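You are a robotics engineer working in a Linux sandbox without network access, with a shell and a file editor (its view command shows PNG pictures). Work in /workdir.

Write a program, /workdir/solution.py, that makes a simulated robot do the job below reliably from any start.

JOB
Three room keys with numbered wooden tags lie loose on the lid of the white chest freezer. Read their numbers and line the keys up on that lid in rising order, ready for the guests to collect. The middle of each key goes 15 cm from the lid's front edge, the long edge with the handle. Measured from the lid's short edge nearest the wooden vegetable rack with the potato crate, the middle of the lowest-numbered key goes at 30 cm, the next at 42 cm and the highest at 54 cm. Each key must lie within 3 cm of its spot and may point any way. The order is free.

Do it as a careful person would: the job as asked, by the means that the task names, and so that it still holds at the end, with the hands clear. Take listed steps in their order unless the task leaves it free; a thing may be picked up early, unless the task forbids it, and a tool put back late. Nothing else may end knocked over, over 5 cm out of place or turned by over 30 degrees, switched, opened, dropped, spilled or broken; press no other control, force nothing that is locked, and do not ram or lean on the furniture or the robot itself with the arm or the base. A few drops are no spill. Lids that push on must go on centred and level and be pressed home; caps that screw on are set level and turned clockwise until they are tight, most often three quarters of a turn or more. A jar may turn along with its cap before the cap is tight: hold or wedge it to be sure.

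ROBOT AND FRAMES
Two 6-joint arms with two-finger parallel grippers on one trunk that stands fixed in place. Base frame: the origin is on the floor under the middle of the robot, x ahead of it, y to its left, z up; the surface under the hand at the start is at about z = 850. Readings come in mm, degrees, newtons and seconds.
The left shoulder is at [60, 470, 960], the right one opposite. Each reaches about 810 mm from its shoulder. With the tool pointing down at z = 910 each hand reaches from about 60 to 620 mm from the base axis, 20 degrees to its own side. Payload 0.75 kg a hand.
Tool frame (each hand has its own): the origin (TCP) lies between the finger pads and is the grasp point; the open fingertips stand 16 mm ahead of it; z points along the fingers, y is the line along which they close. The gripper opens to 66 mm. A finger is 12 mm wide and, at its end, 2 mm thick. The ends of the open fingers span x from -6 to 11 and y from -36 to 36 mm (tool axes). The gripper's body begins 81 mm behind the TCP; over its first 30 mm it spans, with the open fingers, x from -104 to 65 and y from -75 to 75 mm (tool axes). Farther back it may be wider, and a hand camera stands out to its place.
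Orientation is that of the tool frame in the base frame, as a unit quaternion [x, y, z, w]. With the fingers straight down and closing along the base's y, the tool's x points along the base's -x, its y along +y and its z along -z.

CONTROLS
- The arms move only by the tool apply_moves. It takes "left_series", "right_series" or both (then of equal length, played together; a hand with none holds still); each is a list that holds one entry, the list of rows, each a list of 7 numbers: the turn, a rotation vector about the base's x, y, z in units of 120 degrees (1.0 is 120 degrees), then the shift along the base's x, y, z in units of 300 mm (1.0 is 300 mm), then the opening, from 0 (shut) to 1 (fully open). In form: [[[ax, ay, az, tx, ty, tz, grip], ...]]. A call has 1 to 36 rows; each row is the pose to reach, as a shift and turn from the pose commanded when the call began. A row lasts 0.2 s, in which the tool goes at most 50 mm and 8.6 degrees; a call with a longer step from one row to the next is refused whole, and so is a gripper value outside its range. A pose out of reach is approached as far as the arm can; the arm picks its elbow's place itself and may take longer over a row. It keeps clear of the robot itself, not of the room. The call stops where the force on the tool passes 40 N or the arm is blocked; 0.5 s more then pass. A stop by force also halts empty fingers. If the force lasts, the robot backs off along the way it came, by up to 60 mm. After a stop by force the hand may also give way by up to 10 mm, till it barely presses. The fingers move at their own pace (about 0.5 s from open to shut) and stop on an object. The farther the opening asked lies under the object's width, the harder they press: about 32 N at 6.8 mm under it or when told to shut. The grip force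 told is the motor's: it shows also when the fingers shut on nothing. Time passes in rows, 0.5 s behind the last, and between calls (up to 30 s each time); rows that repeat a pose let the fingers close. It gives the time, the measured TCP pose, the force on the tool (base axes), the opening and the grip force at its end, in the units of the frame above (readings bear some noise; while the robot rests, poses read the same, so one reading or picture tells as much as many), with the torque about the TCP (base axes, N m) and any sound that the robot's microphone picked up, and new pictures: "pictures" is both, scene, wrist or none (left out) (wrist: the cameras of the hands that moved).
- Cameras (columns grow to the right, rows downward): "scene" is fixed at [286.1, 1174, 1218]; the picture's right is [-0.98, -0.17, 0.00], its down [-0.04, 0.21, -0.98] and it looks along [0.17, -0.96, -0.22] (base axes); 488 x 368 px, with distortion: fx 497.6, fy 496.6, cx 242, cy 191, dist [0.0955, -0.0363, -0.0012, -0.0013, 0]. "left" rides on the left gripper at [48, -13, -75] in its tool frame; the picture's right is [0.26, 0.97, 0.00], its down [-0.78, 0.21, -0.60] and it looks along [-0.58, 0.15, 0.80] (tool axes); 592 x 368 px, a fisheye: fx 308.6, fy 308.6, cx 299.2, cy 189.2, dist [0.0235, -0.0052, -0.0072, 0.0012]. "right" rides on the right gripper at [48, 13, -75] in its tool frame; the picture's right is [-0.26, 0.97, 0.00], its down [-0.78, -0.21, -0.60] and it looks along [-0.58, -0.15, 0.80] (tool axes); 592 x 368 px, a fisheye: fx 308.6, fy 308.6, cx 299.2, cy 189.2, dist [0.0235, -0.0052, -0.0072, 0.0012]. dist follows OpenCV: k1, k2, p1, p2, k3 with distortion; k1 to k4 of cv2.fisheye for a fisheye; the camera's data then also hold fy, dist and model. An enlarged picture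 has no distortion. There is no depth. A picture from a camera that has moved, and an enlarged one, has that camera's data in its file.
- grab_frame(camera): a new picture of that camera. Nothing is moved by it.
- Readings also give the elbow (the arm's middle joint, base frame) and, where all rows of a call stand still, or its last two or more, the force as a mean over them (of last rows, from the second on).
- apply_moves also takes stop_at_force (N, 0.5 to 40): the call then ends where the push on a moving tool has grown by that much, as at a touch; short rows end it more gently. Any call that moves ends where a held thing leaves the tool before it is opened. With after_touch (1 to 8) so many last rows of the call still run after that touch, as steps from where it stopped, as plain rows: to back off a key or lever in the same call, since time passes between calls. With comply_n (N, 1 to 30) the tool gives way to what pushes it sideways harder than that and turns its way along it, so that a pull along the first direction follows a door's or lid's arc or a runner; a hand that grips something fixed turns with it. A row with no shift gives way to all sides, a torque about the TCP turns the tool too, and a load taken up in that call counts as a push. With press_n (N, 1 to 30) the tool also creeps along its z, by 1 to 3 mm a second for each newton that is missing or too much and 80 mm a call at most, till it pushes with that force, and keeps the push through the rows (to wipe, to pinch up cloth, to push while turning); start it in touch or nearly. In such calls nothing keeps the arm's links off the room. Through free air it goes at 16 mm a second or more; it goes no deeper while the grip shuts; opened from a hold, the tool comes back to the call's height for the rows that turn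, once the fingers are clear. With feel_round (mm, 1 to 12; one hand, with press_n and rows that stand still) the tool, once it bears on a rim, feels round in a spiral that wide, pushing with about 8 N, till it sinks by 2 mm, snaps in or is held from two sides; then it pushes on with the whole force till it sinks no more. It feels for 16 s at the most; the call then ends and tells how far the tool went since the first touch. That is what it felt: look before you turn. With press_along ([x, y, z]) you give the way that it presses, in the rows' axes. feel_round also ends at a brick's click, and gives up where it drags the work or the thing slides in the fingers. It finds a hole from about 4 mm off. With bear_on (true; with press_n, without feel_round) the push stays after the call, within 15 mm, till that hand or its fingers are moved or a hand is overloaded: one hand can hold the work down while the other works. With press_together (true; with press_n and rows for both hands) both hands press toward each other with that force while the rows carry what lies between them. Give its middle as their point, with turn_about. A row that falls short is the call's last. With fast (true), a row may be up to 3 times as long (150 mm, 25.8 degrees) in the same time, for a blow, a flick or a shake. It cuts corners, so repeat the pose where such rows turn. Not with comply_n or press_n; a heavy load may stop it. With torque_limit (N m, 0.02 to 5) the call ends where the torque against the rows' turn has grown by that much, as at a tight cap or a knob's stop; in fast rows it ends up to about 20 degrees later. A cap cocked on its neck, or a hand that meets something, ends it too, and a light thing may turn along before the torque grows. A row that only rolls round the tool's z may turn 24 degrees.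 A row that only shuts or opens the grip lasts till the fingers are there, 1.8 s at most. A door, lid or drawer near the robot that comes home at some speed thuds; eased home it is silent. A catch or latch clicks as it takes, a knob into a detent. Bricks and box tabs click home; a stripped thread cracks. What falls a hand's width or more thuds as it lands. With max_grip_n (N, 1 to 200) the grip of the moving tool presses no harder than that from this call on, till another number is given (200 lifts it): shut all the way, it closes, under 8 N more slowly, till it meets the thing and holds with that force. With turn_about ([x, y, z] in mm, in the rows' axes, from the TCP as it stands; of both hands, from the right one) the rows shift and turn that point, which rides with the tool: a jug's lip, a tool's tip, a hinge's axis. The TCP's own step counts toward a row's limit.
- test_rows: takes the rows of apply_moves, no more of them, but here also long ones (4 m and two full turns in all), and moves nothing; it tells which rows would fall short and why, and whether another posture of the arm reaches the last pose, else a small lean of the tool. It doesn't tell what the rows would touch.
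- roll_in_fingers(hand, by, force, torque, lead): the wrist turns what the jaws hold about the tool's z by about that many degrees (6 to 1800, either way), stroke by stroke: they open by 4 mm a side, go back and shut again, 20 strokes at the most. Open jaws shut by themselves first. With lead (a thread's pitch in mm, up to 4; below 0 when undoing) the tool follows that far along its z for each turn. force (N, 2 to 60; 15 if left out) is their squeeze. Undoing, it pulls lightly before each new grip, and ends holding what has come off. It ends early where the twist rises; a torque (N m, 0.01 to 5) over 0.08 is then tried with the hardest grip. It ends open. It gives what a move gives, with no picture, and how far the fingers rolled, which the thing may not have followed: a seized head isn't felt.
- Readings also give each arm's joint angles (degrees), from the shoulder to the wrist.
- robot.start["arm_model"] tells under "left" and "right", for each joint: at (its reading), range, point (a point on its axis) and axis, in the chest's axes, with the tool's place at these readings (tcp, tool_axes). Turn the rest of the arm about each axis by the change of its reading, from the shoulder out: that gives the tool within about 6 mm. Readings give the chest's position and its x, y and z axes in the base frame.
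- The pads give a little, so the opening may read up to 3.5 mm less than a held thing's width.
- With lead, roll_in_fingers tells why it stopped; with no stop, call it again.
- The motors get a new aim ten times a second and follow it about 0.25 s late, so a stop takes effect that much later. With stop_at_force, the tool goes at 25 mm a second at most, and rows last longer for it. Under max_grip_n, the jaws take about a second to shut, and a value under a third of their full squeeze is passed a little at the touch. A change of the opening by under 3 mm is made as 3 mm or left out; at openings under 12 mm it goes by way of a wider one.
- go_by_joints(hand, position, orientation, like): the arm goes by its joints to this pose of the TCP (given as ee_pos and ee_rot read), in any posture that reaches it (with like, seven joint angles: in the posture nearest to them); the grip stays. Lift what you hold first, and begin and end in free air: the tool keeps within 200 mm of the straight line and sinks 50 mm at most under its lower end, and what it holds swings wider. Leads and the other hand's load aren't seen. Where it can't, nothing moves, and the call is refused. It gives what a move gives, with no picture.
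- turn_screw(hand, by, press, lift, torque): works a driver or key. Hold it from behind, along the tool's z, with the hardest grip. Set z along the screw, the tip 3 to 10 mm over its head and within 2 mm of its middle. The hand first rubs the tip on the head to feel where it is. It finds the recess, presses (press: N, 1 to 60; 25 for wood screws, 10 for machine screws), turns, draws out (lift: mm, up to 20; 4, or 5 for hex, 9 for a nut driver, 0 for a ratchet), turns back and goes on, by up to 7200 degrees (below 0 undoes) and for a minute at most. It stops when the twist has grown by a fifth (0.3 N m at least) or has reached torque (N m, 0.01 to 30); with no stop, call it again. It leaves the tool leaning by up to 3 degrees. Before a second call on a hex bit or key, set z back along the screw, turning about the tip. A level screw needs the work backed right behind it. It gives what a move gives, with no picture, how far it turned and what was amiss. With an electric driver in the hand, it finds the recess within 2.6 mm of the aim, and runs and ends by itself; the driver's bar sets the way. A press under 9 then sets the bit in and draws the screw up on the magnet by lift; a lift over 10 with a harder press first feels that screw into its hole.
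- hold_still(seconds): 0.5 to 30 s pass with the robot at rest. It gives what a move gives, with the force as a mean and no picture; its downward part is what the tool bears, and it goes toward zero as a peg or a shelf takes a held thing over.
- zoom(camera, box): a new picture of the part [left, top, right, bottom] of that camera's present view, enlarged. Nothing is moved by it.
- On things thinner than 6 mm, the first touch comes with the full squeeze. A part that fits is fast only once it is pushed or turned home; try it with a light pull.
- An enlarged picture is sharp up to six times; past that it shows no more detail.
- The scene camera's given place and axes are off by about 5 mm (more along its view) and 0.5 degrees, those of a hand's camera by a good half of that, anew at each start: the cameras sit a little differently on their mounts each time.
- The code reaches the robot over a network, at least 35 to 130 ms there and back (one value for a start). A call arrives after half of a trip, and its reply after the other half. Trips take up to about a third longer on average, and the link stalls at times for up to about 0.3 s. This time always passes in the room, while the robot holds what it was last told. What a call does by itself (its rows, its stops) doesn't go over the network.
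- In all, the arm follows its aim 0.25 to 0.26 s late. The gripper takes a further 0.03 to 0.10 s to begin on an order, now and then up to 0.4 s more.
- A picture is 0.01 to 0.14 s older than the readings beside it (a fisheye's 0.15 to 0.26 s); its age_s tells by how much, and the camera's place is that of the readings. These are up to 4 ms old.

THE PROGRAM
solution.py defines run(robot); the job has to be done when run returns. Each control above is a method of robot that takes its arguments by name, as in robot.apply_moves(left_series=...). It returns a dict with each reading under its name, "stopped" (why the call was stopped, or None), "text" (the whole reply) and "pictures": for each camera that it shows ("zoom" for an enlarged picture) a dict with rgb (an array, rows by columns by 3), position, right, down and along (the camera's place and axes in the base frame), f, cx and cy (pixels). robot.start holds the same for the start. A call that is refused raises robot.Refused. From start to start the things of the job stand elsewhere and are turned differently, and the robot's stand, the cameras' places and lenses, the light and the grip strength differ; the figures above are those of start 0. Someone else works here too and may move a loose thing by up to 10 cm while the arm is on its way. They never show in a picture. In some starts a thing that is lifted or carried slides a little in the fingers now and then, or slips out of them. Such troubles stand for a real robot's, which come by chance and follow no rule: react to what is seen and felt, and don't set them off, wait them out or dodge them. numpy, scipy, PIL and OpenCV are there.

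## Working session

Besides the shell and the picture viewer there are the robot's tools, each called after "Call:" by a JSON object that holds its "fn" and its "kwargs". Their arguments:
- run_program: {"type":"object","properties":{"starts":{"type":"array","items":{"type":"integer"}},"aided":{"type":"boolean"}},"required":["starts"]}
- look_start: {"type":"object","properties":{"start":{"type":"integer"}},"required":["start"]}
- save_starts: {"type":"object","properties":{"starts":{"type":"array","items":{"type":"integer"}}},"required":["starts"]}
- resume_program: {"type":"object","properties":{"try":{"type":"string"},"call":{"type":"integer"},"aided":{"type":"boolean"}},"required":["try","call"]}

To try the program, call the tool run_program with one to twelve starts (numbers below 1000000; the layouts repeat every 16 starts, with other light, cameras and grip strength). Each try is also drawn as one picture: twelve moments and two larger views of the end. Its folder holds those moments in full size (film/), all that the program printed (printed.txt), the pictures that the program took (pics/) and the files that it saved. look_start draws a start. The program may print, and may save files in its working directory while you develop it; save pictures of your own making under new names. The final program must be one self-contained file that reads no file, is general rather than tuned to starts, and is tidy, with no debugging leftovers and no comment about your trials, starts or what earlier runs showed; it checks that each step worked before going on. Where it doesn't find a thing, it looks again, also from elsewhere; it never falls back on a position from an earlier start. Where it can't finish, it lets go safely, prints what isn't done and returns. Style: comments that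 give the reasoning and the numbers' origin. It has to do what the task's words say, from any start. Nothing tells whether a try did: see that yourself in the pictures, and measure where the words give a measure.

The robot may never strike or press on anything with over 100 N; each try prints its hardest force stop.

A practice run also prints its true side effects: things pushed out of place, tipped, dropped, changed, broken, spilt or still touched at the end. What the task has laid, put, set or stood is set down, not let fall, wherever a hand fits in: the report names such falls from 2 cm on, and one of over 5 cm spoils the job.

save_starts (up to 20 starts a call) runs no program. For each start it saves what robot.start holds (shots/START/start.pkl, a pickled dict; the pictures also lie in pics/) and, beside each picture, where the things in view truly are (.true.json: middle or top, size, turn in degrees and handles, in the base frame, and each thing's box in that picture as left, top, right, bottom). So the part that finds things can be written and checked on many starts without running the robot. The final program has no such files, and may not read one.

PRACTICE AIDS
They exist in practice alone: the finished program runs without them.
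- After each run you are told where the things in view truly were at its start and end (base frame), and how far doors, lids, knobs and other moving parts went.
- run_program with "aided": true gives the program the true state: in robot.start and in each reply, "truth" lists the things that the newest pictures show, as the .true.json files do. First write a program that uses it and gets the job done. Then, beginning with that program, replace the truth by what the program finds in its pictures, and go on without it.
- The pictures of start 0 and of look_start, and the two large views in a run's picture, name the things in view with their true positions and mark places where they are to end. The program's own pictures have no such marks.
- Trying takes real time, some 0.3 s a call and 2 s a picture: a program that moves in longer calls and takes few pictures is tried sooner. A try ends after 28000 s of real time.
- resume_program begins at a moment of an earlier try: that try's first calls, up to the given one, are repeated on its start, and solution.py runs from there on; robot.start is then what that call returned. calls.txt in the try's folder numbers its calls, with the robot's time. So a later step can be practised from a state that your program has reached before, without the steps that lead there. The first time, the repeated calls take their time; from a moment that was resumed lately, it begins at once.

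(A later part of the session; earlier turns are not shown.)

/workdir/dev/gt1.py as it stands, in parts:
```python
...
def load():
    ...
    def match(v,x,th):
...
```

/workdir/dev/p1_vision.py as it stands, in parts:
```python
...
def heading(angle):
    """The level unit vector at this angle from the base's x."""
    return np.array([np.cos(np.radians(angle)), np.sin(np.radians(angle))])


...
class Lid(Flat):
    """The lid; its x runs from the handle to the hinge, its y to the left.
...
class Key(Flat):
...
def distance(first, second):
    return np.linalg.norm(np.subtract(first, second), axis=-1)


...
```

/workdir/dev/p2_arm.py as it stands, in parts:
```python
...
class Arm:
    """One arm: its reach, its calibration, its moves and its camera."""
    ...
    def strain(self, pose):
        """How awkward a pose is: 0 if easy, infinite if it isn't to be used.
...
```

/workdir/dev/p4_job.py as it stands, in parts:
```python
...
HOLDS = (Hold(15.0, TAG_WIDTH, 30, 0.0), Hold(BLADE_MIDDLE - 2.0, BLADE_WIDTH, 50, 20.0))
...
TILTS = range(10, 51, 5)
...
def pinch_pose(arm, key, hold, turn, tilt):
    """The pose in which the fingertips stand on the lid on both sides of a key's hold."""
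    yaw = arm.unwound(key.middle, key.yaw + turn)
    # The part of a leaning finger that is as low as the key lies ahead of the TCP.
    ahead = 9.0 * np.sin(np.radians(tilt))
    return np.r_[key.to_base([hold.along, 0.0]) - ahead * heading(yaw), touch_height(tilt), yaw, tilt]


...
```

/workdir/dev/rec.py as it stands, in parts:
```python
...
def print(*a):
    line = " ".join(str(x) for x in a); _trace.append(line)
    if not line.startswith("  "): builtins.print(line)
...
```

Call:
{"fn": "run_program", "kwargs": {"starts": [9,10,11,12,13,14,15]}}

```text
start 9: the program ran to its end; ended at 162 s after 115 calls; force stops 0; side effects: none; picture: runs/009_start9/film.png
truly, at the start (base frame, mm): key of room two middle [477.0, 73.0, 854.0], turned 75.0 degrees; berry freezer lid middle [578.0, 150.0, 822.0], turned to -0.0 degrees (shut 0.0, open 80.0); key of room four middle [544.0, 336.0, 854.0], turned 110.0 degrees; key of room seven middle [589.0, -56.0, 854.0], turned 100.0 degrees
truly, at the end (base frame, mm): key of room two middle [467.0, 276.0, 854.0], turned 89.0 degrees; berry freezer lid middle [578.0, 150.0, 822.0], turned to -0.0 degrees (shut 0.0, open 80.0); key of room four middle [467.0, 157.0, 854.0], turned 89.0 degrees; key of room seven middle [471.0, 36.0, 854.0], turned 120.0 degrees; food locker door four middle [602.0, -551.0, 1026.0], turned to 0.0 degrees (shut 0.0, open 100.0)
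truly, parts that move: berry freezer lid turns from 0 (shut) to 80 (open) degrees: -0 at the start, -0 to -0 on the way, -0 at the end; food locker door four turns from 0 (shut) to 100 (open) degrees: 0 at the start, 0 to 0 on the way, 0 at the end
> survey [(4, [548.0, 337.0], 21, 196), (2, [484.0, 76.0], -16, 201), (7, [597.0, -53.0], 8, 153)] lid [584. 152.]
> key 4 left hold 15.0 cost 0.3 askew 0 [561. 341. 867.  21.  10.] [485. 156. 867.   0.  10.]
> key 2 left hold 15.0 cost 0.6 askew 0 [494.  70. 867. -14.  15.] [484. 276. 867.  -0.  15.]
Looking again: key 7 is no longer where it was seen.
> survey [(2, [472.0, 276.0], 0, 1), (4, [473.0, 158.0], 0, 2), (7, [519.0, -20.0], 12, 73)] lid [584. 152.]
> key 7 right hold 15.0 cost 4.2 askew 0 [522. -19. 867.  15.  35.] [481.  41. 867.  30.  35.]
> survey [(2, [472.0, 276.0], 0, 1), (7, [479.0, 37.0], 29, 6), (4, [473.0, 158.0], 0, 2)] lid [584. 152.]
Keys [2, 4, 7] lie on their spots.
cpu 10 calls 116

start 10: the program ran to its end; ended at 178 s after 130 calls; force stops 0; side effects: none; picture: runs/009_start10/film.png
truly, at the start (base frame, mm): key of room two middle [458.0, 87.0, 854.0], turned 75.0 degrees; berry freezer lid middle [578.0, 150.0, 822.0], turned to -0.0 degrees (shut 0.0, open 80.0); key of room four middle [662.0, 194.0, 854.0], turned 110.0 degrees; key of room seven middle [626.0, -64.0, 854.0], turned 100.0 degrees
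truly, at the end (base frame, mm): key of room two middle [467.0, 278.0, 854.0], turned 90.0 degrees; berry freezer lid middle [578.0, 150.0, 822.0], turned to -0.0 degrees (shut 0.0, open 80.0); key of room four middle [475.0, 162.0, 854.0], turned 92.0 degrees; key of room seven middle [476.0, 33.0, 854.0], turned 106.0 degrees; food locker door four middle [602.0, -550.0, 1026.0], turned to 0.0 degrees (shut 0.0, open 100.0)
truly, parts that move: berry freezer lid turns from 0 (shut) to 80 (open) degrees: -0 at the start, -0 to -0 on the way, -0 at the end; food locker door four turns from 0 (shut) to 100 (open) degrees: 0 at the start, 0 to 0 on the way, 0 at the end
> survey [(4, [658.0, 198.0], 20, 198), (2, [455.0, 91.0], -15, 188), (7, [624.0, -58.0], 7, 187)] lid [576. 154.]
> key 2 left hold 15.0 cost 0.3 askew 0 [465.  85. 867. -15.  10.] [477. 279. 867.  -0.  10.]
Looking again: key 4 is no longer where it was seen.
> survey [(2, [464.0, 282.0], 1, 3), (4, [731.0, 159.0], 10, 267), (7, [624.0, -58.0], 7, 187)] lid [576. 154.]
> key 7 right hold 15.0 cost 6.7 askew 10 [627. -58. 866.  20.  45.] [472.  41. 866.  15.  45.]
> key 4 left hold -34.0 cost 27.8 askew -10 [685. 147. 866.  -1.  50.] [423. 159. 866.  -0.  50.]
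Looking again: key 4 wasn't caught.
> survey [(2, [464.0, 282.0], 0, 3), (7, [473.0, 36.0], 15, 9), (4, [733.0, 163.0], -11, 269)] lid [576. 154.]
> key 4 left hold -34.0 cost 25.7 askew 0 [690. 164. 866. -11.  45.] [424. 159. 866.  -0.  45.]
> survey [(2, [464.0, 282.0], 0, 3), (7, [473.0, 36.0], 15, 10), (4, [472.0, 166.0], 2, 11)] lid [576. 154.]
Keys [2, 4, 7] lie on their spots.
cpu 11 calls 131

start 11: the program ran to its end; ended at 137 s after 106 calls; force stops 0; side effects: none; picture: runs/009_start11/film.png
truly, at the start (base frame, mm): key of room two middle [494.0, 152.0, 854.0], turned 75.0 degrees; berry freezer lid middle [578.0, 100.0, 822.0], turned to -0.0 degrees (shut 0.0, open 80.0); key of room four middle [440.0, 247.0, 854.0], turned 110.0 degrees; key of room seven middle [422.0, -139.0, 854.0], turned 100.0 degrees
truly, at the end (base frame, mm): key of room two middle [467.0, 227.0, 854.0], turned 90.0 degrees; berry freezer lid middle [578.0, 100.0, 822.0], turned to -0.0 degrees (shut 0.0, open 80.0); key of room four middle [468.0, 107.0, 854.0], turned 75.0 degrees; key of room seven middle [468.0, -18.0, 854.0], turned 105.0 degrees; food locker door four middle [602.0, -601.0, 1026.0], turned to 0.0 degrees (shut 0.0, open 100.0)
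truly, parts that move: berry freezer lid turns from 0 (shut) to 80 (open) degrees: -0 at the start, -0 to -0 on the way, -0 at the end; food locker door four turns from 0 (shut) to 100 (open) degrees: 0 at the start, 0 to 0 on the way, 0 at the end
> survey [(4, [436.0, 249.0], 20, 145), (7, [419.0, -138.0], 8, 132), (2, [490.0, 155.0], -15, 76)] lid [574. 101.]
> key 7 right hold 15.0 cost 1.9 askew 0 [ 427. -135.  867.   10.   25.] [473. -11. 867.  15.  25.]
> key 4 left hold 15.0 cost 1.1 askew 0 [447. 252. 867.  20.  10.] [475. 103. 867. -15.  10.]
> key 2 left hold 15.0 cost 0.3 askew 0 [501. 150. 867. -15.  10.] [475. 226. 867.  -0.  10.]
> survey [(7, [465.0, -16.0], 14, 4), (2, [462.0, 229.0], 0, 3), (4, [464.0, 110.0], -15, 5)] lid [574. 101.]
Keys [2, 4, 7] lie on their spots.
cpu 8 calls 107

start 12: the program ran to its end; ended at 139 s after 101 calls; force stops 0; side effects: none; picture: runs/009_start12/film.png
truly, at the start (base frame, mm): key of room two middle [552.0, 205.0, 854.0], turned 75.0 degrees; berry freezer lid middle [578.0, 200.0, 822.0], turned to -0.0 degrees (shut 0.0, open 80.0); key of room four middle [585.0, 347.0, 854.0], turned 110.0 degrees; key of room seven middle [423.0, 7.0, 854.0], turned 100.0 degrees
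truly, at the end (base frame, mm): key of room two middle [469.0, 325.0, 854.0], turned 45.0 degrees; berry freezer lid middle [578.0, 200.0, 822.0], turned to -0.0 degrees (shut 0.0, open 80.0); key of room four middle [469.0, 207.0, 854.0], turned 90.0 degrees; key of room seven middle [471.0, 86.0, 854.0], turned 89.0 degrees; food locker door four middle [602.0, -501.0, 1026.0], turned to 0.0 degrees (shut 0.0, open 100.0)
truly, parts that move: berry freezer lid turns from 0 (shut) to 80 (open) degrees: -0 at the start, -0 to -0 on the way, -0 at the end; food locker door four turns from 0 (shut) to 100 (open) degrees: 0 at the start, 0 to 0 on the way, 0 at the end; food locker turn catch four turns from 0 (shut) to 90 (open) degrees: 0 at the start, 0 to 0 on the way, 0 at the end; food locker door one turns from 0 (shut) to 100 (open) degrees: 0 at the start, 0 to 0 on the way, 0 at the end
> survey [(2, [554.0, 206.0], -14, 146), (7, [428.0, 7.0], 9, 88), (4, [587.0, 347.0], 20, 185)] lid [582. 200.]
> key 7 left hold 15.0 cost 1.9 askew -10 [436.   9. 867.   0.  25.] [481.  85. 867.   0.  25.]
> key 2 left hold 15.0 cost 2.0 askew 0 [567. 202. 867. -15.  10.] [479. 315. 867. -45.  10.]
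> key 4 left hold 15.0 cost 0.3 askew 0 [599. 353. 867.  21.  10.] [483. 205. 867.   0.  10.]
> survey [(2, [471.0, 325.0], -44, 2), (7, [475.0, 88.0], -1, 5), (4, [472.0, 207.0], 0, 3)] lid [582. 200.]
Keys [2, 4, 7] lie on their spots.
cpu 8 calls 102

start 13: the program ran to its end; ended at 170 s after 114 calls; force stops 0; side effects: none; picture: runs/009_start13/film.png
truly, at the start (base frame, mm): key of room two middle [640.0, 63.0, 854.0], turned 75.0 degrees; berry freezer lid middle [578.0, 150.0, 822.0], turned to -0.0 degrees (shut 0.0, open 80.0); key of room four middle [543.0, 188.0, 854.0], turned 110.0 degrees; key of room seven middle [552.0, -75.0, 854.0], turned 100.0 degrees
truly, at the end (base frame, mm): key of room two middle [476.0, 279.0, 854.0], turned 105.0 degrees; berry freezer lid middle [578.0, 150.0, 822.0], turned to -0.0 degrees (shut 0.0, open 80.0); key of room four middle [466.0, 156.0, 854.0], turned 90.0 degrees; key of room seven middle [471.0, 33.0, 854.0], turned 121.0 degrees; food locker door four middle [602.0, -550.0, 1026.0], turned to 0.0 degrees (shut 0.0, open 100.0)
truly, parts that move: berry freezer lid turns from 0 (shut) to 80 (open) degrees: -0 at the start, -0 to -0 on the way, -0 at the end; food locker door four turns from 0 (shut) to 100 (open) degrees: 0 at the start, 0 to 0 on the way, 0 at the end
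> survey [(4, [551.0, 187.0], 19, 84), (2, [646.0, 63.0], -16, 272), (7, [559.0, -75.0], 7, 139)] lid [586. 148.]
Looking again: key 4 is no longer where it was seen.
> survey [(2, [646.0, 63.0], -16, 272), (4, [508.0, 127.0], 14, 44), (7, [559.0, -76.0], 7, 139)] lid [586. 148.]
> key 4 left hold 15.0 cost 0.5 askew 0 [519. 130. 867.  16.  15.] [486. 153. 867.   0.  15.]
> key 7 right hold 15.0 cost 3.9 askew 0 [564. -72. 867.  10.  35.] [481.  38. 867.  30.  35.]
> key 2 left hold 15.0 cost 9.0 askew -10 [650.  65. 866. -25.  50.] [482. 275. 866.  15.  50.]
> survey [(2, [484.0, 278.0], 15, 11), (4, [473.0, 155.0], -1, 2), (7, [479.0, 32.0], 28, 6)] lid [586. 148.]
Keys [2, 4, 7] lie on their spots.
cpu 10 calls 115

start 14: the program ran to its end; ended at 165 s after 114 calls; force stops 0; side effects: none; picture: runs/009_start14/film.png
truly, at the start (base frame, mm): key of room two middle [535.0, 89.0, 854.0], turned 75.0 degrees; berry freezer lid middle [578.0, 150.0, 822.0], turned to -0.0 degrees (shut 0.0, open 80.0); key of room four middle [663.0, 313.0, 854.0], turned 110.0 degrees; key of room seven middle [513.0, -107.0, 854.0], turned 100.0 degrees
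truly, at the end (base frame, mm): key of room two middle [469.0, 277.0, 854.0], turned 89.0 degrees; berry freezer lid middle [578.0, 150.0, 822.0], turned to -0.0 degrees (shut 0.0, open 80.0); key of room four middle [468.0, 158.0, 854.0], turned 90.0 degrees; key of room seven middle [472.0, 36.0, 854.0], turned 121.0 degrees; food locker door four middle [602.0, -551.0, 1026.0], turned to 0.0 degrees (shut 0.0, open 100.0)
truly, parts that move: berry freezer lid turns from 0 (shut) to 80 (open) degrees: -0 at the start, -0 to -0 on the way, -0 at the end; food locker door four turns from 0 (shut) to 100 (open) degrees: 0 at the start, 0 to 0 on the way, 0 at the end
> survey [(4, [666.0, 313.0], 20, 252), (2, [538.0, 91.0], -17, 197), (7, [512.0, -106.0], 10, 148)] lid [581. 150.]
> key 2 left hold 15.0 cost 1.6 askew 0 [549.  87. 867. -15.  25.] [481. 275. 867.   0.  25.]
> key 4 left hold 15.0 cost 2.3 askew 0 [674. 317. 867.  20.  30.] [479. 155. 867.   0.  30.]
> key 7 right hold 15.0 cost 3.9 askew 0 [ 520. -104.  867.    9.   35.] [477.  40. 867.  30.  35.]
> survey [(2, [474.0, 278.0], 0, 4), (4, [473.0, 159.0], -1, 5), (7, [475.0, 37.0], 29, 7)] lid [581. 150.]
Keys [2, 4, 7] lie on their spots.
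cpu 9 calls 115

start 15: the program ran to its end; ended at 151 s after 104 calls; force stops 0; side effects: none; picture: runs/009_start15/film.png
truly, at the start (base frame, mm): key of room two middle [637.0, 102.0, 854.0], turned 75.0 degrees; berry freezer lid middle [628.0, 100.0, 822.0], turned to -0.0 degrees (shut 0.0, open 80.0); key of room four middle [698.0, 202.0, 854.0], turned 110.0 degrees; key of room seven middle [615.0, -172.0, 854.0], turned 100.0 degrees
truly, at the end (base frame, mm): key of room two middle [518.0, 225.0, 854.0], turned 105.0 degrees; berry freezer lid middle [628.0, 100.0, 822.0], turned to -0.0 degrees (shut 0.0, open 80.0); key of room four middle [523.0, 106.0, 854.0], turned 91.0 degrees; key of room seven middle [519.0, -16.0, 854.0], turned 106.0 degrees
truly, parts that move: berry freezer lid turns from 0 (shut) to 80 (open) degrees: -0 at the start, -0 to -0 on the way, -0 at the end; food locker door four turns from 0 (shut) to 100 (open) degrees: 0 at the start, 0 to 0 on the way, 0 at the end
> survey [(2, [638.0, 100.0], -15, 170), (4, [699.0, 200.0], 19, 205), (7, [616.0, -172.0], 6, 182)] lid [631.  96.]
> key 7 right hold 15.0 cost 3.4 askew 0 [ 625. -177.  867.    9.   35.] [528. -16. 867.  15.  35.]
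> key 2 left hold 15.0 cost 6.0 askew 0 [647.  96. 866. -15.  45.] [528. 224. 866.  15.  45.]
> key 4 left hold 15.0 cost 8.1 askew -20 [706. 203. 866.  -2.  50.] [527. 102. 866.   0.  50.]
> survey [(2, [522.0, 224.0], 15, 3), (4, [526.0, 106.0], -1, 8), (7, [522.0, -16.0], 12, 4)] lid [631.  96.]
Keys [2, 4, 7] lie on their spots.
cpu 9 calls 105
```

```bash
cd /workdir/runs/008_start4 && awk '/> key 2/{f=1} f' trace.txt | sed -n 18,72p | cut -c1-330; cat printed.txt | head -5; tail -3 calls.txt | cut -c1-300
```

```text
   l 82.4 [485. 278. 866.   0.  10.] err [-1.7 -0.4 -0.1 -0.1  0. ] z 865.8 lag [-0.7  0. ] F [2.4, -1.4, 6.1] gap 24.8  
   l 83.2 [485. 278. 863.   0.  10.] err [-1.5 -0.4  2.8 -0.1  0.2] z 865.7 lag [-0.7  0. ] F [2.6, -2.3, 11.2] gap 24.8  
   l 84.0 [485. 278. 860.   0.  10.] err [-1.4 -0.5  6.1 -0.1  0.3] z 866.1 lag [-0.7  0. ] F [-2.7, 0.6, 12.9] gap 24.8  
   l 86.1 [485. 278. 860.   0.  10.] err [-1.1 -2.4  6.3 -0.1  0.4] z 866.3 lag [-0.7  0. ] F [-0.6, 0.2, -0.8] gap 51.0  
   l 87.8 [485. 278. 905.   0.  10.] err [ 2.7 -2.3  1.6  0.1  0.7] z 906.5 lag [1.6 1.2] F [0.7, -1.2, -8.7] gap 51.0  
   l 91.6 [623. 172. 906.  -1.  50.] err [-0.5  0.5 -4.4 -0.6 -0.4] z 901.2 lag [-0.7  0. ] F [2.7, -1.6, 5.4] gap 65.9  
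   digit 4 0.91 0.72
  examine Key(middle=array([672.9, 165.1]), yaw=18.38891496780002, number=None, rise=0.5069015591905227) (0.89, 0.57, 0.2, 1.0) -> Key(middle=array([670.9, 165.4]), yaw=18.332564014821855, number=4, rise=1.5554861781110523) (0.88, 0.57, 0.21, 1.0)
> key 4 left hold 15.0 cost 7.0 askew -20 [679. 170. 866.  -2.  45.] [479. 158. 866.  -0.  45.]
   l 93.7 [679. 170. 896.  -2.  45.] err [-0.8 -2.6 -2.5 -0.7  0.5] z 893.7 lag [-0.7  1.2] F [-23.1, 13.7, 0.9] gap 51.8  
   l 94.9 [679. 170. 880.  -2.  45.] err [-2.2 -0.4 -6.8 -0.7 -0.3] z 873.5 lag [-0.7  0. ] F [2.0, -2.2, 6.0] gap 51.8  
   l 95.8 [679. 170. 877.  -2.  45.] err [-2.2 -0.7 -6.  -0.7 -0.3] z 871.2 lag [-0.7  0. ] F [4.2, -3.8, 6.3] gap 51.8  
   l 96.6 [679. 170. 874.  -2.  45.] err [-2.  -1.  -6.  -0.7 -0.3] z 868.2 lag [-0.7  0. ] F [2.6, -3.1, 6.0] gap 51.8  
   l 97.4 [679. 170. 871.  -2.  45.] err [-1.7 -1.2 -4.6 -0.8 -0.2] z 866.6 lag [-0.7  0. ] F [3.5, -2.4, 6.7] gap 51.8  
   l 98.2 [679. 170. 868.  -2.  45.] err [-1.  -1.4 -2.  -0.9  0.3] z 866.2 lag [-0.7  0. ] F [7.7, -7.2, 8.4] gap 51.8  
   l 99.1 [679. 170. 865.  -2.  45.] err [-0.7 -1.7  1.  -1.   0.5] z 866.2 lag [-0.7  0. ] F [9.3, -7.7, 10.5] gap 51.8  
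   l 100.8 [679. 170. 865.  -2.  45.] err [ 0.  -0.3  1.1 -0.9  0.6] z 866.3 lag [-0.7  0. ] F [-10.5, 6.1, 7.7] gap 24.8  
   l 102.2 [679. 170. 890.  -2.  45.] err [  1.3  -0.5 -10.2  -0.2  -0.3] z 880.1 lag [1.6 1.2] F [0.9, 0.1, -9.2] gap 24.8  
   l 105.5 [479. 158. 890.  -0.  45.] err [ 0.8  0.4 -1.3 -0.5  0.1] z 889.0 lag [1.6 0. ] F [9.7, -9.7, -7.4] gap 24.8  
   l 106.7 [479. 158. 880.  -0.  45.] err [ 0.3  1.7 -1.   0.1  0.2] z 879.2 lag [-0.7  0. ] F [-0.2, -0.8, 4.9] gap 24.8  
   l 107.5 [479. 158. 877.  -0.  45.] err [ 0.2  1.6 -0.8 -0.1  0.2] z 876.5 lag [-0.7  0. ] F [1.0, -2.0, 6.1] gap 24.8  
   l 108.4 [479. 158. 874.  -0.  45.] err [-0.1  1.6 -0.9 -0.2  0.2] z 873.3 lag [-0.7  0. ] F [0.3, -0.9, 6.0] gap 24.8  
   l 109.3 [479. 158. 871.  -0.  45.] err [-0.2  1.6 -1.2 -0.1  0.1] z 870.1 lag [-0.7  0. ] F [-1.0, 0.5, 5.4] gap 24.8  
   l 110.1 [479. 158. 868.  -0.  45.] err [-0.2  1.6 -0.7 -0.4  0.2] z 867.6 lag [-0.7  0. ] F [2.2, -1.4, 5.5] gap 24.8  
   l 111.0 [479. 158. 865.  -0.  45.] err [ 0.2  1.3  0.7 -0.5  0.3] z 865.9 lag [-0.7  0. ] F [0.0, -1.2, 7.9] gap 24.8  
   l 111.8 [479. 158. 862.  -0.  45.] err [ 0.6  1.1  3.6 -0.5  0.6] z 865.9 lag [-0.7  0. ] F [-0.1, -1.5, 8.6] gap 24.8  
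   l 113.8 [479. 158. 862.  -0.  45.] err [-0.3 -0.3  3.5 -0.8  0.6] z 865.8 lag [-0.7  0. ] F [-2.4, 2.6, -0.7] gap 50.8  
   l 115.6 [479. 158. 907.  -0.  45.] err [ 1.6 -2.8  2.  -0.5  0.6] z 909.3 lag [1.6 1.2] F [0.5, -2.5, -9.2] gap 51.0  
   l 119.3 [ 380.  400. 1130.    0.    0.] err [ 3.7 -2.2  6.   0.1  0.5] z 1136.0 lag [-0.7  1.2] F [-13.7, 1.3, -11.6] gap 65.9  
   r 123.5 [ 614. -113.  906.   17.   50.] err [-2.2 -0.9 -2.3  0.7 -0.7] z 903.3 lag [-0.7  0. ] F [4.2, 4.3, 5.4] gap 65.9  
   digit 7 0.97 0.63
  examine Key(middle=array([662.3, -99.1]), yaw=9.076885239300537, number=None, rise=2.358023365292644) (0.89, 0.57, 0.23, 1.0) -> Key(middle=array([662.6, -98.7]), yaw=9.344695758502382, number=7, rise=2.210488827399703) (0.9, 0.6, 0.24, 1.0)
> key 7 right hold 15.0 cost 8.5 askew 10 [671. -99. 866.  19.  50.] [478.  40. 866.  15.  50.]
   r 125.7 [671. -99. 896.  19.  50.] err [-2.4  0.2 -2.9  0.9  0.1] z 892.7 lag [-0.7  1.2] F [-24.8, -17.4, 0.6] gap 52.1  
   r 127.0 [671. -99. 880.  19.  50.] err [-3.6 -1.3 -6.5  1.  -1. ] z 873.1 lag [-0.7  0. ] F [-1.6, -1.0, 4.8] gap 52.1  
   r 127.8 [671. -99. 877.  19.  50.] err [-3.4 -1.3 -4.3  0.9 -0.7] z 872.3 lag [-0.7  0. ] F [5.1, 5.7, 5.2] gap 52.1  
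   r 128.6 [671. -99. 874.  19.  50.] err [-3.  -1.5 -3.6  0.9 -0.7] z 870.0 lag [-0.7  0. ] F [6.5, 4.6, 6.2] gap 52.1  
   r 129.5 [671. -99. 871.  19.  50.] err [-2.5 -1.  -0.9  1.  -0.3] z 869.8 lag [-0.7  0. ] F [3.4, 3.9, 7.7] gap 52.1  
   r 130.3 [671. -99. 868.  19.  50.] err [-2.1 -0.7  1.9  1.1 -0.1] z 869.6 lag [-0.7  0. ] F [5.9, 6.3, 9.4] gap 52.1  
   r 131.1 [671. -99. 865.  19.  50.] err [-1.5 -0.6  4.9  1.1  0.2] z 869.6 lag [-0.7  0. ] F [-1.2, -0.3, 10.0] gap 52.1  
   r 132.4 [671. -99. 865.  19.  50.] err [ 0.1 -2.8  5.   1.1  0.2] z 869.7 lag [-0.7  0. ] F [-6.9, -5.5, 8.0] gap 24.8  
   r 133.8 [671. -99. 890.  19.  50.] err [-0.3 -1.6 -8.8  0.8 -0.7] z 880.9 lag [1.6 1.2] F [-3.0, -4.0, -9.1] gap 24.8  
   r 137.4 [478.  40. 890.  15.  50.] err [ 0.1 -1.6 -1.9  0.7 -0.2] z 887.8 lag [-0.7  1.2] F [-11.1, -22.5, 1.9] gap 24.8  
   r 138.7 [478.  40. 880.  15.  50.] err [-0.5 -3.7 -3.6  0.3 -0.2] z 876.0 lag [-0.7  0. ] F [2.8, 5.2, 5.4] gap 24.8  
   r 139.5 [478.  40. 877.  15.  50.] err [-0.2 -3.8 -3.2  0.3 -0.1] z 873.4 lag [-0.7  0. ] F [3.2, 5.2, 6.0] gap 24.8  
   r 140.3 [478.  40. 874.  15.  50.] err [-1.5 -4.  -3.5  0.6 -0.4] z 870.1 lag [-0.7  0. ] F [2.1, 4.4, 5.4] gap 24.8  
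   r 141.2 [478.  40. 871.  15.  50.] err [-1.3 -3.8 -3.   0.6 -0.4] z 867.7 lag [-0.7  0. ] F [2.1, 6.3, 5.6] gap 24.8  
   r 142.0 [478.  40. 868.  15.  50.] err [-0.9 -3.6 -0.8  0.4 -0.2] z 866.9 lag [-0.7  0. ] F [2.6, 5.4, 6.0] gap 24.8  
   r 142.8 [478.  40. 865.  15.  50.] err [-0.5 -3.3  2.1  0.7  0.1] z 866.8 lag [-0.7  0. ] F [2.0, 5.9, 8.6] gap 24.8  
   r 144.0 [478.  40. 865.  15.  50.] err [-3.6 -0.4  2.1  1.1  0.3] z 866.8 lag [-0.7  0. ] F [-6.3, -7.2, 6.5] gap 50.5  
   r 145.7 [478.  40. 910.  15.  50.] err [-2.4  1.5 -4.4  1.2 -0.2] z 905.2 lag [1.6 1.2] F [-0.9, -3.0, -9.5] gap 50.8  
   r 149.9 [ 280. -300. 1090.   10.    0.] err [-1.1 -0.1 11.5 -0.   1.3] z 1101.5 lag [1.6 0. ] F [10.3, 8.9, 6.1] gap 65.9  
   l 152.1 [ 430.  250. 1100.  -15.    0.] err [ 3.4 -2.7  2.6  0.2  0.5] z 1102.6 lag [-0.7  1.2] F [-16.9, 11.2, -11.4] gap 65.9  
   digit 2 0.96 0.67
  examine Key(middle=array([475.6, 277. ]), yaw=1.6796036680329962, number=None, rise=-0.7463571541669722) (0.97, 0.61, 0.25, 1.0) -> Key(middle=array([475.7, 277.8]), yaw=1.5576049108576626, number=2, rise=0.4151113685907441) (0.96, 0.63, 0.25, 1.0)
> survey [(2, [530.0, 158.0], -15, 133), (4, [681.0, 166.0], 19, 210), (7, [668.0, -94.0], 7, 238)] lid [583. 152.]
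> key 2 left hold 15.0 cost 0.3 askew 0 [541. 155. 867. -15.  10.] [485. 278. 867.   0.  10.]
> key 4 left hold 15.0 cost 7.0 askew -20 [679. 170. 866.  -2.  45.] [479. 158. 866.  -0.  45.]
> key 7 right hold 15.0 cost 8.5 askew 10 [671. -99. 866.  19.  50.] [478.  40. 866.  15.  50.]
> survey [(2, [476.0, 278.0], 2, 4), (7, [476.0, 40.0], 14, 6), (4, [491.0, 160.0], -2, 21)] lid [583. 152.]
132 181.6 s zoom
133 181.9 s zoom
134 184.3 s apply_moves
```

```bash
cd /workdir/runs && grep -n "cal \|rough\|^>" 009_start14/trace.txt | cut -c1-200; echo; grep -h "cal \|rough" 00[89]*/trace.txt | cut -c1-110 | paste - - - | sed 's/Lid(middle=array//g; s/yaw=\(-\?[0-9]\.[0-9]\)[0-9]*/\1/g' | cut -c1-230; echo; awk '/hold -34/{f=1} f' 009_start10/trace.txt | sed -n 1,50p | cut -c1-200 | grep -v "examine\|digit"
```

```text
7:  rough [570. 220.]
8:  cal left [2, 3, 3, 3, 3] 0.8 Lid(middle=array([582.4, 149.6]), yaw=0.061294125720679625) [ 0.5 -0.2  0.1 -1.3 -1.   2.8 -0.   0.3  0.  -0.6 -0.1  0. ]
16:  cal right [2, 4, 4, 3, 2] 1.2 Lid(middle=array([580.9, 149.6]), yaw=-0.43574272086114707) [-0.1  0.1 -0.7  0.5  1.   0.3  0.2 -0.3 -0.  -2.4  0.  -1. ]
31:> survey [(4, [666.0, 313.0], 20, 252), (2, [538.0, 91.0], -17, 197), (7, [512.0, -106.0], 10, 148)] lid [581. 150.]
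36:> key 2 left hold 15.0 cost 1.6 askew 0 [549.  87. 867. -15.  25.] [481. 275. 867.   0.  25.]
59:> key 4 left hold 15.0 cost 2.3 askew 0 [674. 317. 867.  20.  30.] [479. 155. 867.   0.  30.]
83:> key 7 right hold 15.0 cost 3.9 askew 0 [ 520. -104.  867.    9.   35.] [477.  40. 867.  30.  35.]
110:> survey [(2, [474.0, 278.0], 0, 4), (4, [473.0, 159.0], -1, 5), (7, [475.0, 37.0], 29, 7)] lid [581. 150.]

  rough [600. 220.]	  cal left [2, 3, 3, 3, 3] 0.9 ([577. , 147.6]), -0.2) [ 1.1 -0.  -0.7 -2.	  cal right [2, 3, 4, 3, 2] 0.9 ([578.7, 150.5]), 0.0) [ 0.3  0.3 -0.6 -0.
  rough [600. 220.]	  cal left [2, 3, 3, 3, 3] 0.8 ([584.1, 148.8]), 0.3) [ 1.1  0.1 -0.3 -2.8 	  cal right [2, 3, 4, 3, 2] 1.1 ([580.4, 146.8]), -0.5) [-0.9  0.3 -0.9  1.
  rough [590. 200.]	  cal left [2, 3, 2, 3, 2] 1.4 ([581.3, 198.5]), 0.3) [ 1.1  0.2 -0.5 -2.8	  cal right [2, 4, 3, 3, 2] 1.3 ([579.9, 200. ]), -0.2) [ 0.   0.2 -0.7 -0
  rough [550. 140.]	  cal left [2, 3, 3, 3, 3] 1.2 ([583. , 151.1]), -0.1) [-0.6  0.2  0.1  1.6	  cal right [2, 4, 4, 3, 2] 1.3 ([582.8, 152.5]), -0.2) [-0.6  0.1 -0.7  1
  rough [600. 220.]	  cal left [2, 3, 3, 3, 2] 1.3 ([583., 149.]), -0.4) [ 1.7 -0.  -0.2 -4.4 	  cal right [2, 3, 3, 3, 2] 1.6 ([580.5, 148.3]), -1.0) [-0.4  0.6 -1.1  0.1
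  rough [580. 170.]	  cal left [2, 4, 4, 3, 3] 1.0 ([585.5,  99.1]), -0.6) [-0.5 -0.1  0.2  1.3	  cal right [2, 3, 3, 3, 2] 1.5 ([583.9,  97.1]), -0.8) [ 1.4  0.5 -0.7 -3.
  rough [570. 140.]	  cal left [2, 3, 3, 3, 3] 1.2 ([588.6, 149. ]), -0.0) [-0.6 -0.3  0.3  1.	  cal right [2, 4, 4, 3, 2] 1.5 ([585.7, 148.2]), -0.7) [-1.5 -0.1 -1.   3.
  rough [580. 200.]	  cal left [2, 3, 3, 3, 3] 0.8 ([580.2, 199.3]), -0.1) [ 0.3  0.   0.1 -0.	  cal right [2, 4, 3, 3, 2] 0.8 ([580.7, 200.9]), -0.1) [ 0.1  0.5 -0.1 -0
  rough [570.  90.]	  cal left [2, 3, 3, 3, 3] 1.7 ([574.5, 153.4]), 0.0) [-2.3  0.2 -0.2  5.9	  cal right [2, 4, 4, 3, 2] 1.7 ([575.9, 154.2]), 0.1) [ 0.1 -0.2  0.   1.
  rough [590.  70.]	  cal left [2, 3, 3, 3, 3] 1.8 ([571.2,  99.1]), -0.2) [-1.4  0.4 -0.5  3.	  cal right [2, 3, 3, 2, 2] 2.0 ([573.7, 101.4]), 0.1) [-0.5  0.3 -0.8  1.
  rough [590. 210.]	  cal left [3, 3, 3, 3, 3] 1.2 ([580.9, 199.3]), 0.1) [ 1.1 -0.3 -0.1 -2.8	  cal right [2, 4, 2, 4, 2] 1.4 ([581.7, 200.1]), 0.2) [ 1.  -0.1  0.  -2.
  rough [590. 210.]	  cal left [2, 3, 3, 3, 3] 1.1 ([588.2, 149.7]), 0.1) [ 0.6 -0.2 -0.1 -1.5	  cal right [2, 4, 4, 3, 2] 1.0 ([585.6, 147.5]), -0.3) [ 0.3 -0.2 -0.1 -1
  rough [570. 220.]	  cal left [2, 3, 3, 3, 3] 0.8 ([582.4, 149.6]), 0.0) [ 0.5 -0.2  0.1 -1.	  cal right [2, 4, 4, 3, 2] 1.2 ([580.9, 149.6]), -0.4) [-0.1  0.1 -0.7  0
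  rough [630.  80.]	  cal left [3, 4, 4, 3, 3] 0.4 ([636.8,  99.7]), 0.4) [-0.6 -0.2 -0.4  1.3 	  cal right [3, 4, 4, 3, 2] 1.4 ([631.3,  96.2]), -0.3) [-2.   0.4 -1.3  3.
  rough [570. 150.]	  cal left [2, 3, 3, 3, 2] 1.0 ([582.4, 149.7]), 0.3) [ 0.6 -0.1 -0.1 -1.6 	  cal right [2, 4, 4, 3, 2] 1.0 ([584. , 152.1]), 0.4) [-0.7 -0.6  0.5  2.

> key 4 left hold -34.0 cost 27.8 askew -10 [685. 147. 866.  -1.  50.] [423. 159. 866.  -0.  50.]
   l 132.8 [685. 147. 896.  -1.  50.] err [-2.1 -0.8 -5.2 -0.7  0.1] z 890.5 lag [-0.7  1.2] F [-24.7, 15.8, 1.7] gap 31.8  
   l 134.0 [685. 147. 880.  -1.  50.] err [-2.9  1.8 -7.7 -0.7 -0.6] z 871.9 lag [-0.7  0. ] F [4.4, -3.7, 5.8] gap 31.8  
   l 134.8 [685. 147. 877.  -1.  50.] err [-3.1  1.9 -6.3 -0.7 -0.6] z 870.3 lag [-0.7  0. ] F [-10.4, 6.3, 7.9] gap 31.8  
   l 135.5 [685. 147. 874.  -1.  50.] err [-2.1  1.3 -3.3 -0.9 -0.3] z 870.3 lag [-0.7  0. ] F [-2.3, 0.6, 8.3] gap 31.6  
   l 136.3 [685. 147. 871.  -1.  50.] err [-1.5  0.7 -0.4 -0.9 -0.1] z 870.3 lag [-0.7  0. ] F [0.1, -1.4, 8.6] gap 31.6  
   l 137.1 [685. 147. 868.  -1.  50.] err [-0.7  0.2  2.4 -0.9  0.3] z 870.0 lag [-0.7  0. ] F [-1.1, -1.1, 10.2] gap 31.6  
   l 137.8 [685. 147. 865.  -1.  50.] err [-0.1 -0.2  5.2 -1.1  0.5] z 869.9 lag [-0.7  0. ] F [2.2, -4.1, 11.8] gap 31.5  
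   l 139.1 [685. 147. 865.  -1.  50.] err [-2.3 -6.8  5.  -1.8  1.1] z 869.6 lag [-0.7  0. ] F [6.8, -8.1, 9.0] gap 0.0  
Looking again: key 4 wasn't caught.
   l 140.3 [685. 147. 865.  -1.  50.] err [-0.8 -1.8  4.7 -1.1  1. ] z 869.4 lag [-0.7  0. ] F [-6.6, 1.4, 10.9] gap 25.7  
   l 141.8 [685. 147. 910.  -1.  50.] err [  0.1   0.6 -12.5  -0.6  -0.4] z 897.1 lag [1.6 1.2] F [-0.2, 0.7, -8.3] gap 26.0  
   l 145.5 [ 430.  250. 1100.  -15.    0.] err [ 2.7 -2.1  0.7  0.1  0.9] z 1100.7 lag [1.6 1.2] F [3.1, -1.8, -5.6] gap 66.0  
> survey [(2, [464.0, 282.0], 0, 3), (7, [473.0, 36.0], 15, 9), (4, [733.0, 163.0], -11, 269)] lid [576. 154.]
   l 150.1 [635. 181. 906. -11.  45.] err [-1.9  0.4 -4.6 -0.9 -0.7] z 901.7 lag [-0.7  0. ] F [3.8, -2.3, 6.4] gap 66.0  
> key 4 left hold -34.0 cost 25.7 askew 0 [690. 164. 866. -11.  45.] [424. 159. 866.  -0.  45.]
   l 152.1 [690. 164. 896. -11.  45.] err [-2.6 -0.8 -5.3 -0.8 -0.3] z 891.0 lag [-0.7  1.2] F [-24.9, 13.3, 0.5] gap 32.0  
   l 153.2 [690. 164. 880. -11.  45.] err [ -3.5   0.8 -10.   -1.   -1.1] z 870.3 lag [-0.7  0. ] F [1.0, -0.8, 6.1] gap 32.0  
   l 154.0 [690. 164. 877. -11.  45.] err [-2.8  0.6 -7.2 -1.  -0.8] z 870.1 lag [-0.7  0. ] F [5.5, -3.5, 7.3] gap 32.0  
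   l 154.7 [690. 164. 874. -11.  45.] err [-2.5  0.1 -4.1 -1.1 -0.4] z 870.2 lag [-0.7  0. ] F [5.8, -3.4, 9.0] gap 32.0  
   l 155.7 [690. 164. 871. -11.  45.] err [-1.8 -0.2 -1.2 -0.7 -0. ] z 870.0 lag [-0.7  0. ] F [-4.8, 3.0, 8.6] gap 32.0  
   l 156.5 [690. 164. 868. -11.  45.] err [-1.6 -0.3  1.6 -0.6  0.1] z 869.9 lag [-0.7  0. ] F [-4.6, 2.1, 9.8] gap 32.0  
   l 157.2 [690. 164. 865. -11.  45.] err [-1.  -1.   4.5 -0.7  0.6] z 869.8 lag [-0.7  0. ] F [4.9, -2.7, 13.3] gap 31.8  
   l 158.4 [690. 164. 865. -11.  45.] err [-3.1 -7.1  4.7 -1.2  0.8] z 869.9 lag [-0.7  0. ] F [8.5, -8.0, 11.2] gap 4.9  
   l 159.8 [690. 164. 890. -11.  45.] err [-1.1 -2.2 -9.4 -0.4 -0.3] z 880.8 lag [1.6 1.2] F [-3.3, 1.9, -7.6] gap 4.9  
   l 163.6 [424. 159. 890.  -0.  45.] err [-0.3  2.2  0.2 -0.7  0. ] z 890.5 lag [1.6 0. ] F [10.7, -12.5, -6.9] gap 4.8  
   l 164.7 [424. 159. 880.  -0.  45.] err [-0.8  4.5 -1.6 -0.6 -0.2] z 878.6 lag [-0.7  0. ] F [-0.2, -1.8, 5.1] gap 4.8  
   l 165.5 [424. 159. 877.  -0.  45.] err [-0.4  3.7 -1.  -0.8 -0.1] z 876.3 lag [-0.7  0. ] F [1.2, -2.8, 5.9] gap 4.8  
   l 166.2 [424. 159. 874.  -0.  45.] err [-0.8  4.  -0.9 -0.7 -0.2] z 873.4 lag [-0.7  0. ] F [2.5, -2.6, 5.8] gap 4.8  
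   l 167.0 [424. 159. 871.  -0.  45.] err [-1.   3.9 -0.4 -0.6 -0.1] z 870.9 lag [-0.7  0. ] F [1.1, -2.2, 6.2] gap 4.8  
   l 167.8 [424. 159. 868.  -0.  45.] err [-0.1  3.5  2.  -0.9  0.1] z 870.2 lag [-0.7  0. ] F [-2.4, 3.2, 8.0] gap 4.8  
   l 168.6 [424. 159. 865.  -0.  45.] err [ 0.2  3.3  5.  -0.8  0.3] z 870.2 lag [-0.7  0. ] F [-3.5, 3.9, 11.6] gap 4.8  
   l 169.7 [424. 159. 865.  -0.  45.] err [ 1.7  5.3  5.3 -0.3  0.6] z 870.6 lag [-0.7  0. ] F [-3.8, 3.6, 12.3] gap 30.3  
   l 171.3 [424. 159. 910.  -0.  45.] err [ 0.6 -0.3  2.4 -0.6  0.3] z 912.7 lag [1.6 1.2] F [-0.5, 0.7, -9.2] gap 30.8  
   l 174.7 [ 430.  250. 1100.  -15.    0.] err [ 1.3 -1.2  1.2 -0.   0.7] z 1101.2 lag [-0.7  1.2] F [-18.0, 8.8, -11.9] gap 65.8  
> survey [(2, [464.0, 282.0], 0, 3), (7, [473.0, 36.0], 15, 10), (4, [472.0, 166.0], 2, 11)] lid [576. 154.]
```

```bash
cd /workdir/dev && cat > st1.py <<'EOF'
import re,glob,sys,numpy as np
rows=[]
for f in sorted(sum([glob.glob(f'/workdir/runs/{p}*/trace.txt') for p in sys.argv[1:]],[])):
    L=open(f).read().split('\n');sv={};pend=[]
    for i,l in enumerate(L):
        if l.startswith('> survey'):
            K=eval(l[9:l.index(' lid')]);sv={k[0]:np.array(k[1]) for k in K}
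            for p in pend:
                h=np.array([np.cos(np.radians(p['place'][3])),np.sin(np.radians(p['place'][3]))])
                tgt=p['place'][:2]+(9*np.sin(np.radians(p['place'][4]))-p['hold'])*h
                e=sv[p['n']]-tgt;p['land']=(e@h,e@[-h[1],h[0]]);rows.append(p)
            pend=[]
        if l.startswith('> key'):
            m=re.match(r'> key (\d) (\w+) hold (\S+) cost \S+ askew (\S+) \[(.*?)\] \[(.*?)\]',l)
            pick,place=(np.array(m[k].split(),float) for k in (5,6))
            e=re.search(r'-> Key\(middle=array\(\[(.*?)\]\).*rise=(\S+)\)',L[i-1]);hv=np.array(e[1].replace(',',' ').split(),float)
            h=np.array([np.cos(np.radians(pick[3])),np.sin(np.radians(pick[3]))])
            j=i+1
            try:
                while float(L[j].split('gap ')[1].split()[0])>30: j+=1
            except Exception: continue
            z=float(L[j].split(' z ')[1].split()[0]);t=np.radians(pick[4])
            err=np.array(re.search(r'err \[(.*?)\]',L[j])[1].split(),float)
            pend.append(dict(f=f.split('/')[3],n=int(m[1]),side=m[2][0],hold=float(m[3]),askew=m[4],pick=pick,place=place,dh=(hv-sv[int(m[1])])@h,rise=float(e[2]),dz=z-850-16*np.cos(t)-7*np.sin(t),te=err[:2]@h))
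for p in sorted(rows,key=lambda p:p['pick'][4]):
    print(f"{p['f']:14s} {p['n']} {p['side']} tilt {p['pick'][4]:.0f} askew {p['askew']:>3s} hover-survey {p['dh']:5.1f} rise {p['rise']:4.1f} contact {p['dz']:4.1f} track {p['te']:4.1f} land {p['land'][0]:5.1f} {p['land'][1]:5.1f}")
EOF
python st1.py 008 009
```

```text
008_start2     4 l tilt 10 askew   0 hover-survey  -0.6 rise  1.3 contact  0.4 track -1.2 land   0.4   2.0
008_start3     4 l tilt 10 askew   0 hover-survey  -2.7 rise  0.4 contact  0.5 track  0.7 land   2.4   4.0
008_start4     2 l tilt 10 askew   0 hover-survey  -1.8 rise  1.9 contact -1.4 track  0.1 land   4.4   0.0
008_start4     4 l tilt 10 askew   0 hover-survey  -1.8 rise  2.0 contact -1.2 track  0.1 land   3.4   1.0
008_start7     2 l tilt 10 askew   0 hover-survey  -0.9 rise  1.1 contact  1.0 track -1.0 land   2.4   1.0
008_start8     4 l tilt 10 askew   0 hover-survey  -2.7 rise  1.1 contact -1.1 track -1.7 land   3.4   3.0
009_start10    2 l tilt 10 askew   0 hover-survey  -2.2 rise  3.7 contact  2.6 track -2.3 land   0.4   3.0
009_start11    4 l tilt 10 askew   0 hover-survey  -1.7 rise  1.9 contact  0.1 track -2.5 land   1.0   3.9
009_start11    2 l tilt 10 askew   0 hover-survey  -0.9 rise  1.7 contact -0.4 track -1.8 land   0.4   3.0
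009_start12    2 l tilt 10 askew   0 hover-survey   0.4 rise  2.0 contact  3.4 track -2.3 land   0.7   1.4
009_start12    4 l tilt 10 askew   0 hover-survey  -0.2 rise  2.0 contact  3.4 track -3.1 land   2.4   2.0
009_start9     4 l tilt 10 askew   0 hover-survey   0.2 rise  2.0 contact  1.0 track -0.8 land   1.4   2.0
009_start13    4 l tilt 15 askew   0 hover-survey  -0.9 rise  1.1 contact  0.5 track -0.7 land  -0.3   2.0
009_start9     2 l tilt 15 askew   0 hover-survey  -1.2 rise  1.1 contact  0.4 track -1.2 land   0.7   0.0
008_start1     2 l tilt 25 askew   0 hover-survey   2.4 rise  1.7 contact  3.1 track -0.4 land  -1.8   2.0
008_start3     2 l tilt 25 askew   0 hover-survey  -1.9 rise -1.1 contact -0.5 track  1.4 land   4.2   4.0
008_start5     4 l tilt 25 askew -10 hover-survey   1.6 rise  0.5 contact  0.3 track  1.1 land   2.2   3.0
009_start11    7 r tilt 25 askew   0 hover-survey  -2.5 rise  2.6 contact  2.5 track  0.9 land   2.2  -2.8
009_start12    7 l tilt 25 askew -10 hover-survey  -2.9 rise  2.0 contact  4.1 track -2.6 land   5.2   3.0
009_start14    2 l tilt 25 askew   0 hover-survey   0.1 rise  2.1 contact  1.9 track -0.2 land   4.2   3.0
008_start1     4 l tilt 30 askew -10 hover-survey   1.3 rise  2.4 contact  3.6 track -1.3 land  -0.5   4.0
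008_start3     7 l tilt 30 askew -10 hover-survey  -3.6 rise -2.4 contact -1.9 track  0.4 land   1.8   3.1
008_start8     2 l tilt 30 askew   0 hover-survey  -4.9 rise  1.1 contact  0.3 track -0.6 land   8.6   0.5
009_start14    4 l tilt 30 askew   0 hover-survey  -1.8 rise  2.8 contact  1.9 track  0.1 land   4.5   4.0
008_start1     7 r tilt 35 askew   0 hover-survey  -6.2 rise  2.4 contact  1.9 track  1.4 land   7.1  -0.7
008_start7     4 l tilt 35 askew -10 hover-survey  -1.7 rise  1.6 contact  2.7 track -0.7 land   6.8   2.0
009_start13    7 r tilt 35 askew   0 hover-survey  -3.9 rise  3.4 contact  4.8 track  0.8 land   5.1  -4.2
009_start14    7 r tilt 35 askew   0 hover-survey  -1.9 rise  2.9 contact  3.8 track -0.4 land   6.6  -1.6
009_start15    7 r tilt 35 askew   0 hover-survey  -1.3 rise  3.1 contact  2.8 track  1.0 land   4.0   1.6
009_start9     7 r tilt 35 askew   0 hover-survey  -6.1 rise  3.9 contact  5.8 track  1.3 land   6.1  -2.5
008_start2     7 r tilt 40 askew   0 hover-survey  -5.5 rise  4.6 contact  4.2 track -0.4 land   4.2  -1.0
008_start2     2 l tilt 40 askew   0 hover-survey  -2.9 rise  0.9 contact  0.7 track  0.6 land   6.6   1.7
008_start5     7 r tilt 40 askew   0 hover-survey  -5.0 rise  2.9 contact  2.2 track -0.8 land   7.7  -1.7
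008_start6     7 r tilt 40 askew   0 hover-survey  -8.9 rise  1.9 contact  0.8 track -2.2 land  13.2  -2.0
008_start6     4 l tilt 40 askew -10 hover-survey  -4.5 rise  1.1 contact  2.0 track  1.1 land  10.2   5.0
008_start4     4 l tilt 45 askew -20 hover-survey -10.1 rise  1.6 contact  0.0 track  0.0 land  20.6   2.0
008_start6     2 l tilt 45 askew   0 hover-survey  -4.2 rise  0.8 contact  2.2 track  0.6 land  10.4   2.6
008_start7     7 r tilt 45 askew   0 hover-survey  -1.7 rise  3.4 contact  7.4 track  1.7 land   4.3  -0.9
009_start10    7 r tilt 45 askew  10 hover-survey  -5.7 rise  2.1 contact  3.9 track  0.3 land   8.3  -5.1
009_start10    4 l tilt 45 askew   0 hover-survey  -2.3 rise  2.7 contact  3.6 track -1.7 land   7.6   7.0
009_start15    2 l tilt 45 askew   0 hover-survey   0.8 rise  3.4 contact  6.3 track  0.4 land   2.8   1.6
008_start4     7 r tilt 50 askew  10 hover-survey  -6.6 rise  2.2 contact  4.1 track -0.8 land   6.2   0.5
008_start5     2 l tilt 50 askew   0 hover-survey  -1.0 rise -0.0 contact  1.0 track  1.4 land  11.1   3.3
008_start8     7 r tilt 50 askew   0 hover-survey -14.5 rise  0.0 contact -1.9 track -1.1 land  14.7  -2.6
009_start10    4 l tilt 50 askew -10 hover-survey  -5.4 rise  3.2 contact  4.0 track -2.2 land 269.1   4.0
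009_start13    2 l tilt 50 askew -10 hover-survey  -4.9 rise  1.9 contact  1.9 track  1.6 land  10.8   2.4
009_start15    4 l tilt 50 askew -20 hover-survey  -0.4 rise  4.2 contact  6.6 track  1.4 land   7.1   4.0
```

```bash
cd /workdir/dev && cat > s2.py <<'EOF'
exec(''.join(open(f).read() for f in ('p1_vision.py','p2_arm.py','p3_cal.py','p4_job.py')))
import pickle,types,json,time,sys
np.set_printoptions(suppress=True,linewidth=200,legacy='1.25',precision=0)
def layout(s):
    th={}
    for c in ('scene','left','right'):
        for t in json.load(open(f'/workdir/shots/{s}/pics/000_{c}.true.json'))['things']: th[t['name']]=t
    l=th['berry freezer lid']['centre']
    return Lid(np.array([l[0]+2,l[1]]),0.),[Key(np.array(th['key of room '+w]['centre'][:2]),th['key of room '+w]['yaw']-90,n) for w,n in (('two',2),('four',4),('seven',7))]
rb=types.SimpleNamespace(start=pickle.load(open('/workdir/shots/0/start.pkl','rb')));arms=[Arm(rb,'left'),Arm(rb,'right')]
if __name__=='__main__':
  print(arms[0].links,arms[0].shoulder,rb.start['arm_model']['left']['range'])
  rng=np.random.default_rng(0);cnt={'tag':0,'blade':0,'none':0}
  def best(k):
    for hold in HOLDS:
        for arm in arms:
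            for tilt in TILTS[::-1]:
                for a in range(-hold.askew,hold.askew+1,10):
                    if np.isfinite(arm.strain(pinch_pose(arm,k,hold,a,tilt))): return 'tag' if hold is HOLDS[0] else 'blade'
    return 'none'
  for s in range(16):
    lid,keys=layout(s)
    for k in keys:
        for a in range(0,360,20):
            m=Key(k.middle+rng.uniform(60,95)*heading(a+rng.uniform(0,20)),k.yaw+rng.uniform(-25,25),k.number)
            r=best(m);cnt[r]+=1
            if r=='none': print(s,k.number,m.middle,round(m.yaw),[round(distance(m.middle,a.shoulder[:2])) for a in arms])
  print(cnt)
EOF
time python s2.py
```

```text
[306. 300. 200.] [ 60. 470. 960.] [[-175.0, 175.0], [-104.0, 70.0], [0.0, 0.0], [2.0, 178.0], [-175.0, 175.0], [-105.0, 126.0], [-175.0, 175.0]]
4 4 [763. 137.] 32 [777, 928]
4 7 [744. -57.] -7 [864, 799]
4 7 [714. -16.] -1 [815, 795]
4 7 [706. -19.] 31 [810, 787]
5 2 [697.  10.] -30 [786, 797]
10 4 [749. 165.] 43 [753, 937]
13 2 [716.  30.] 3 [790, 824]
{'tag': 799, 'blade': 58, 'none': 7}
real	0m2.364s
user	0m2.457s
sys	0m0.052s
```

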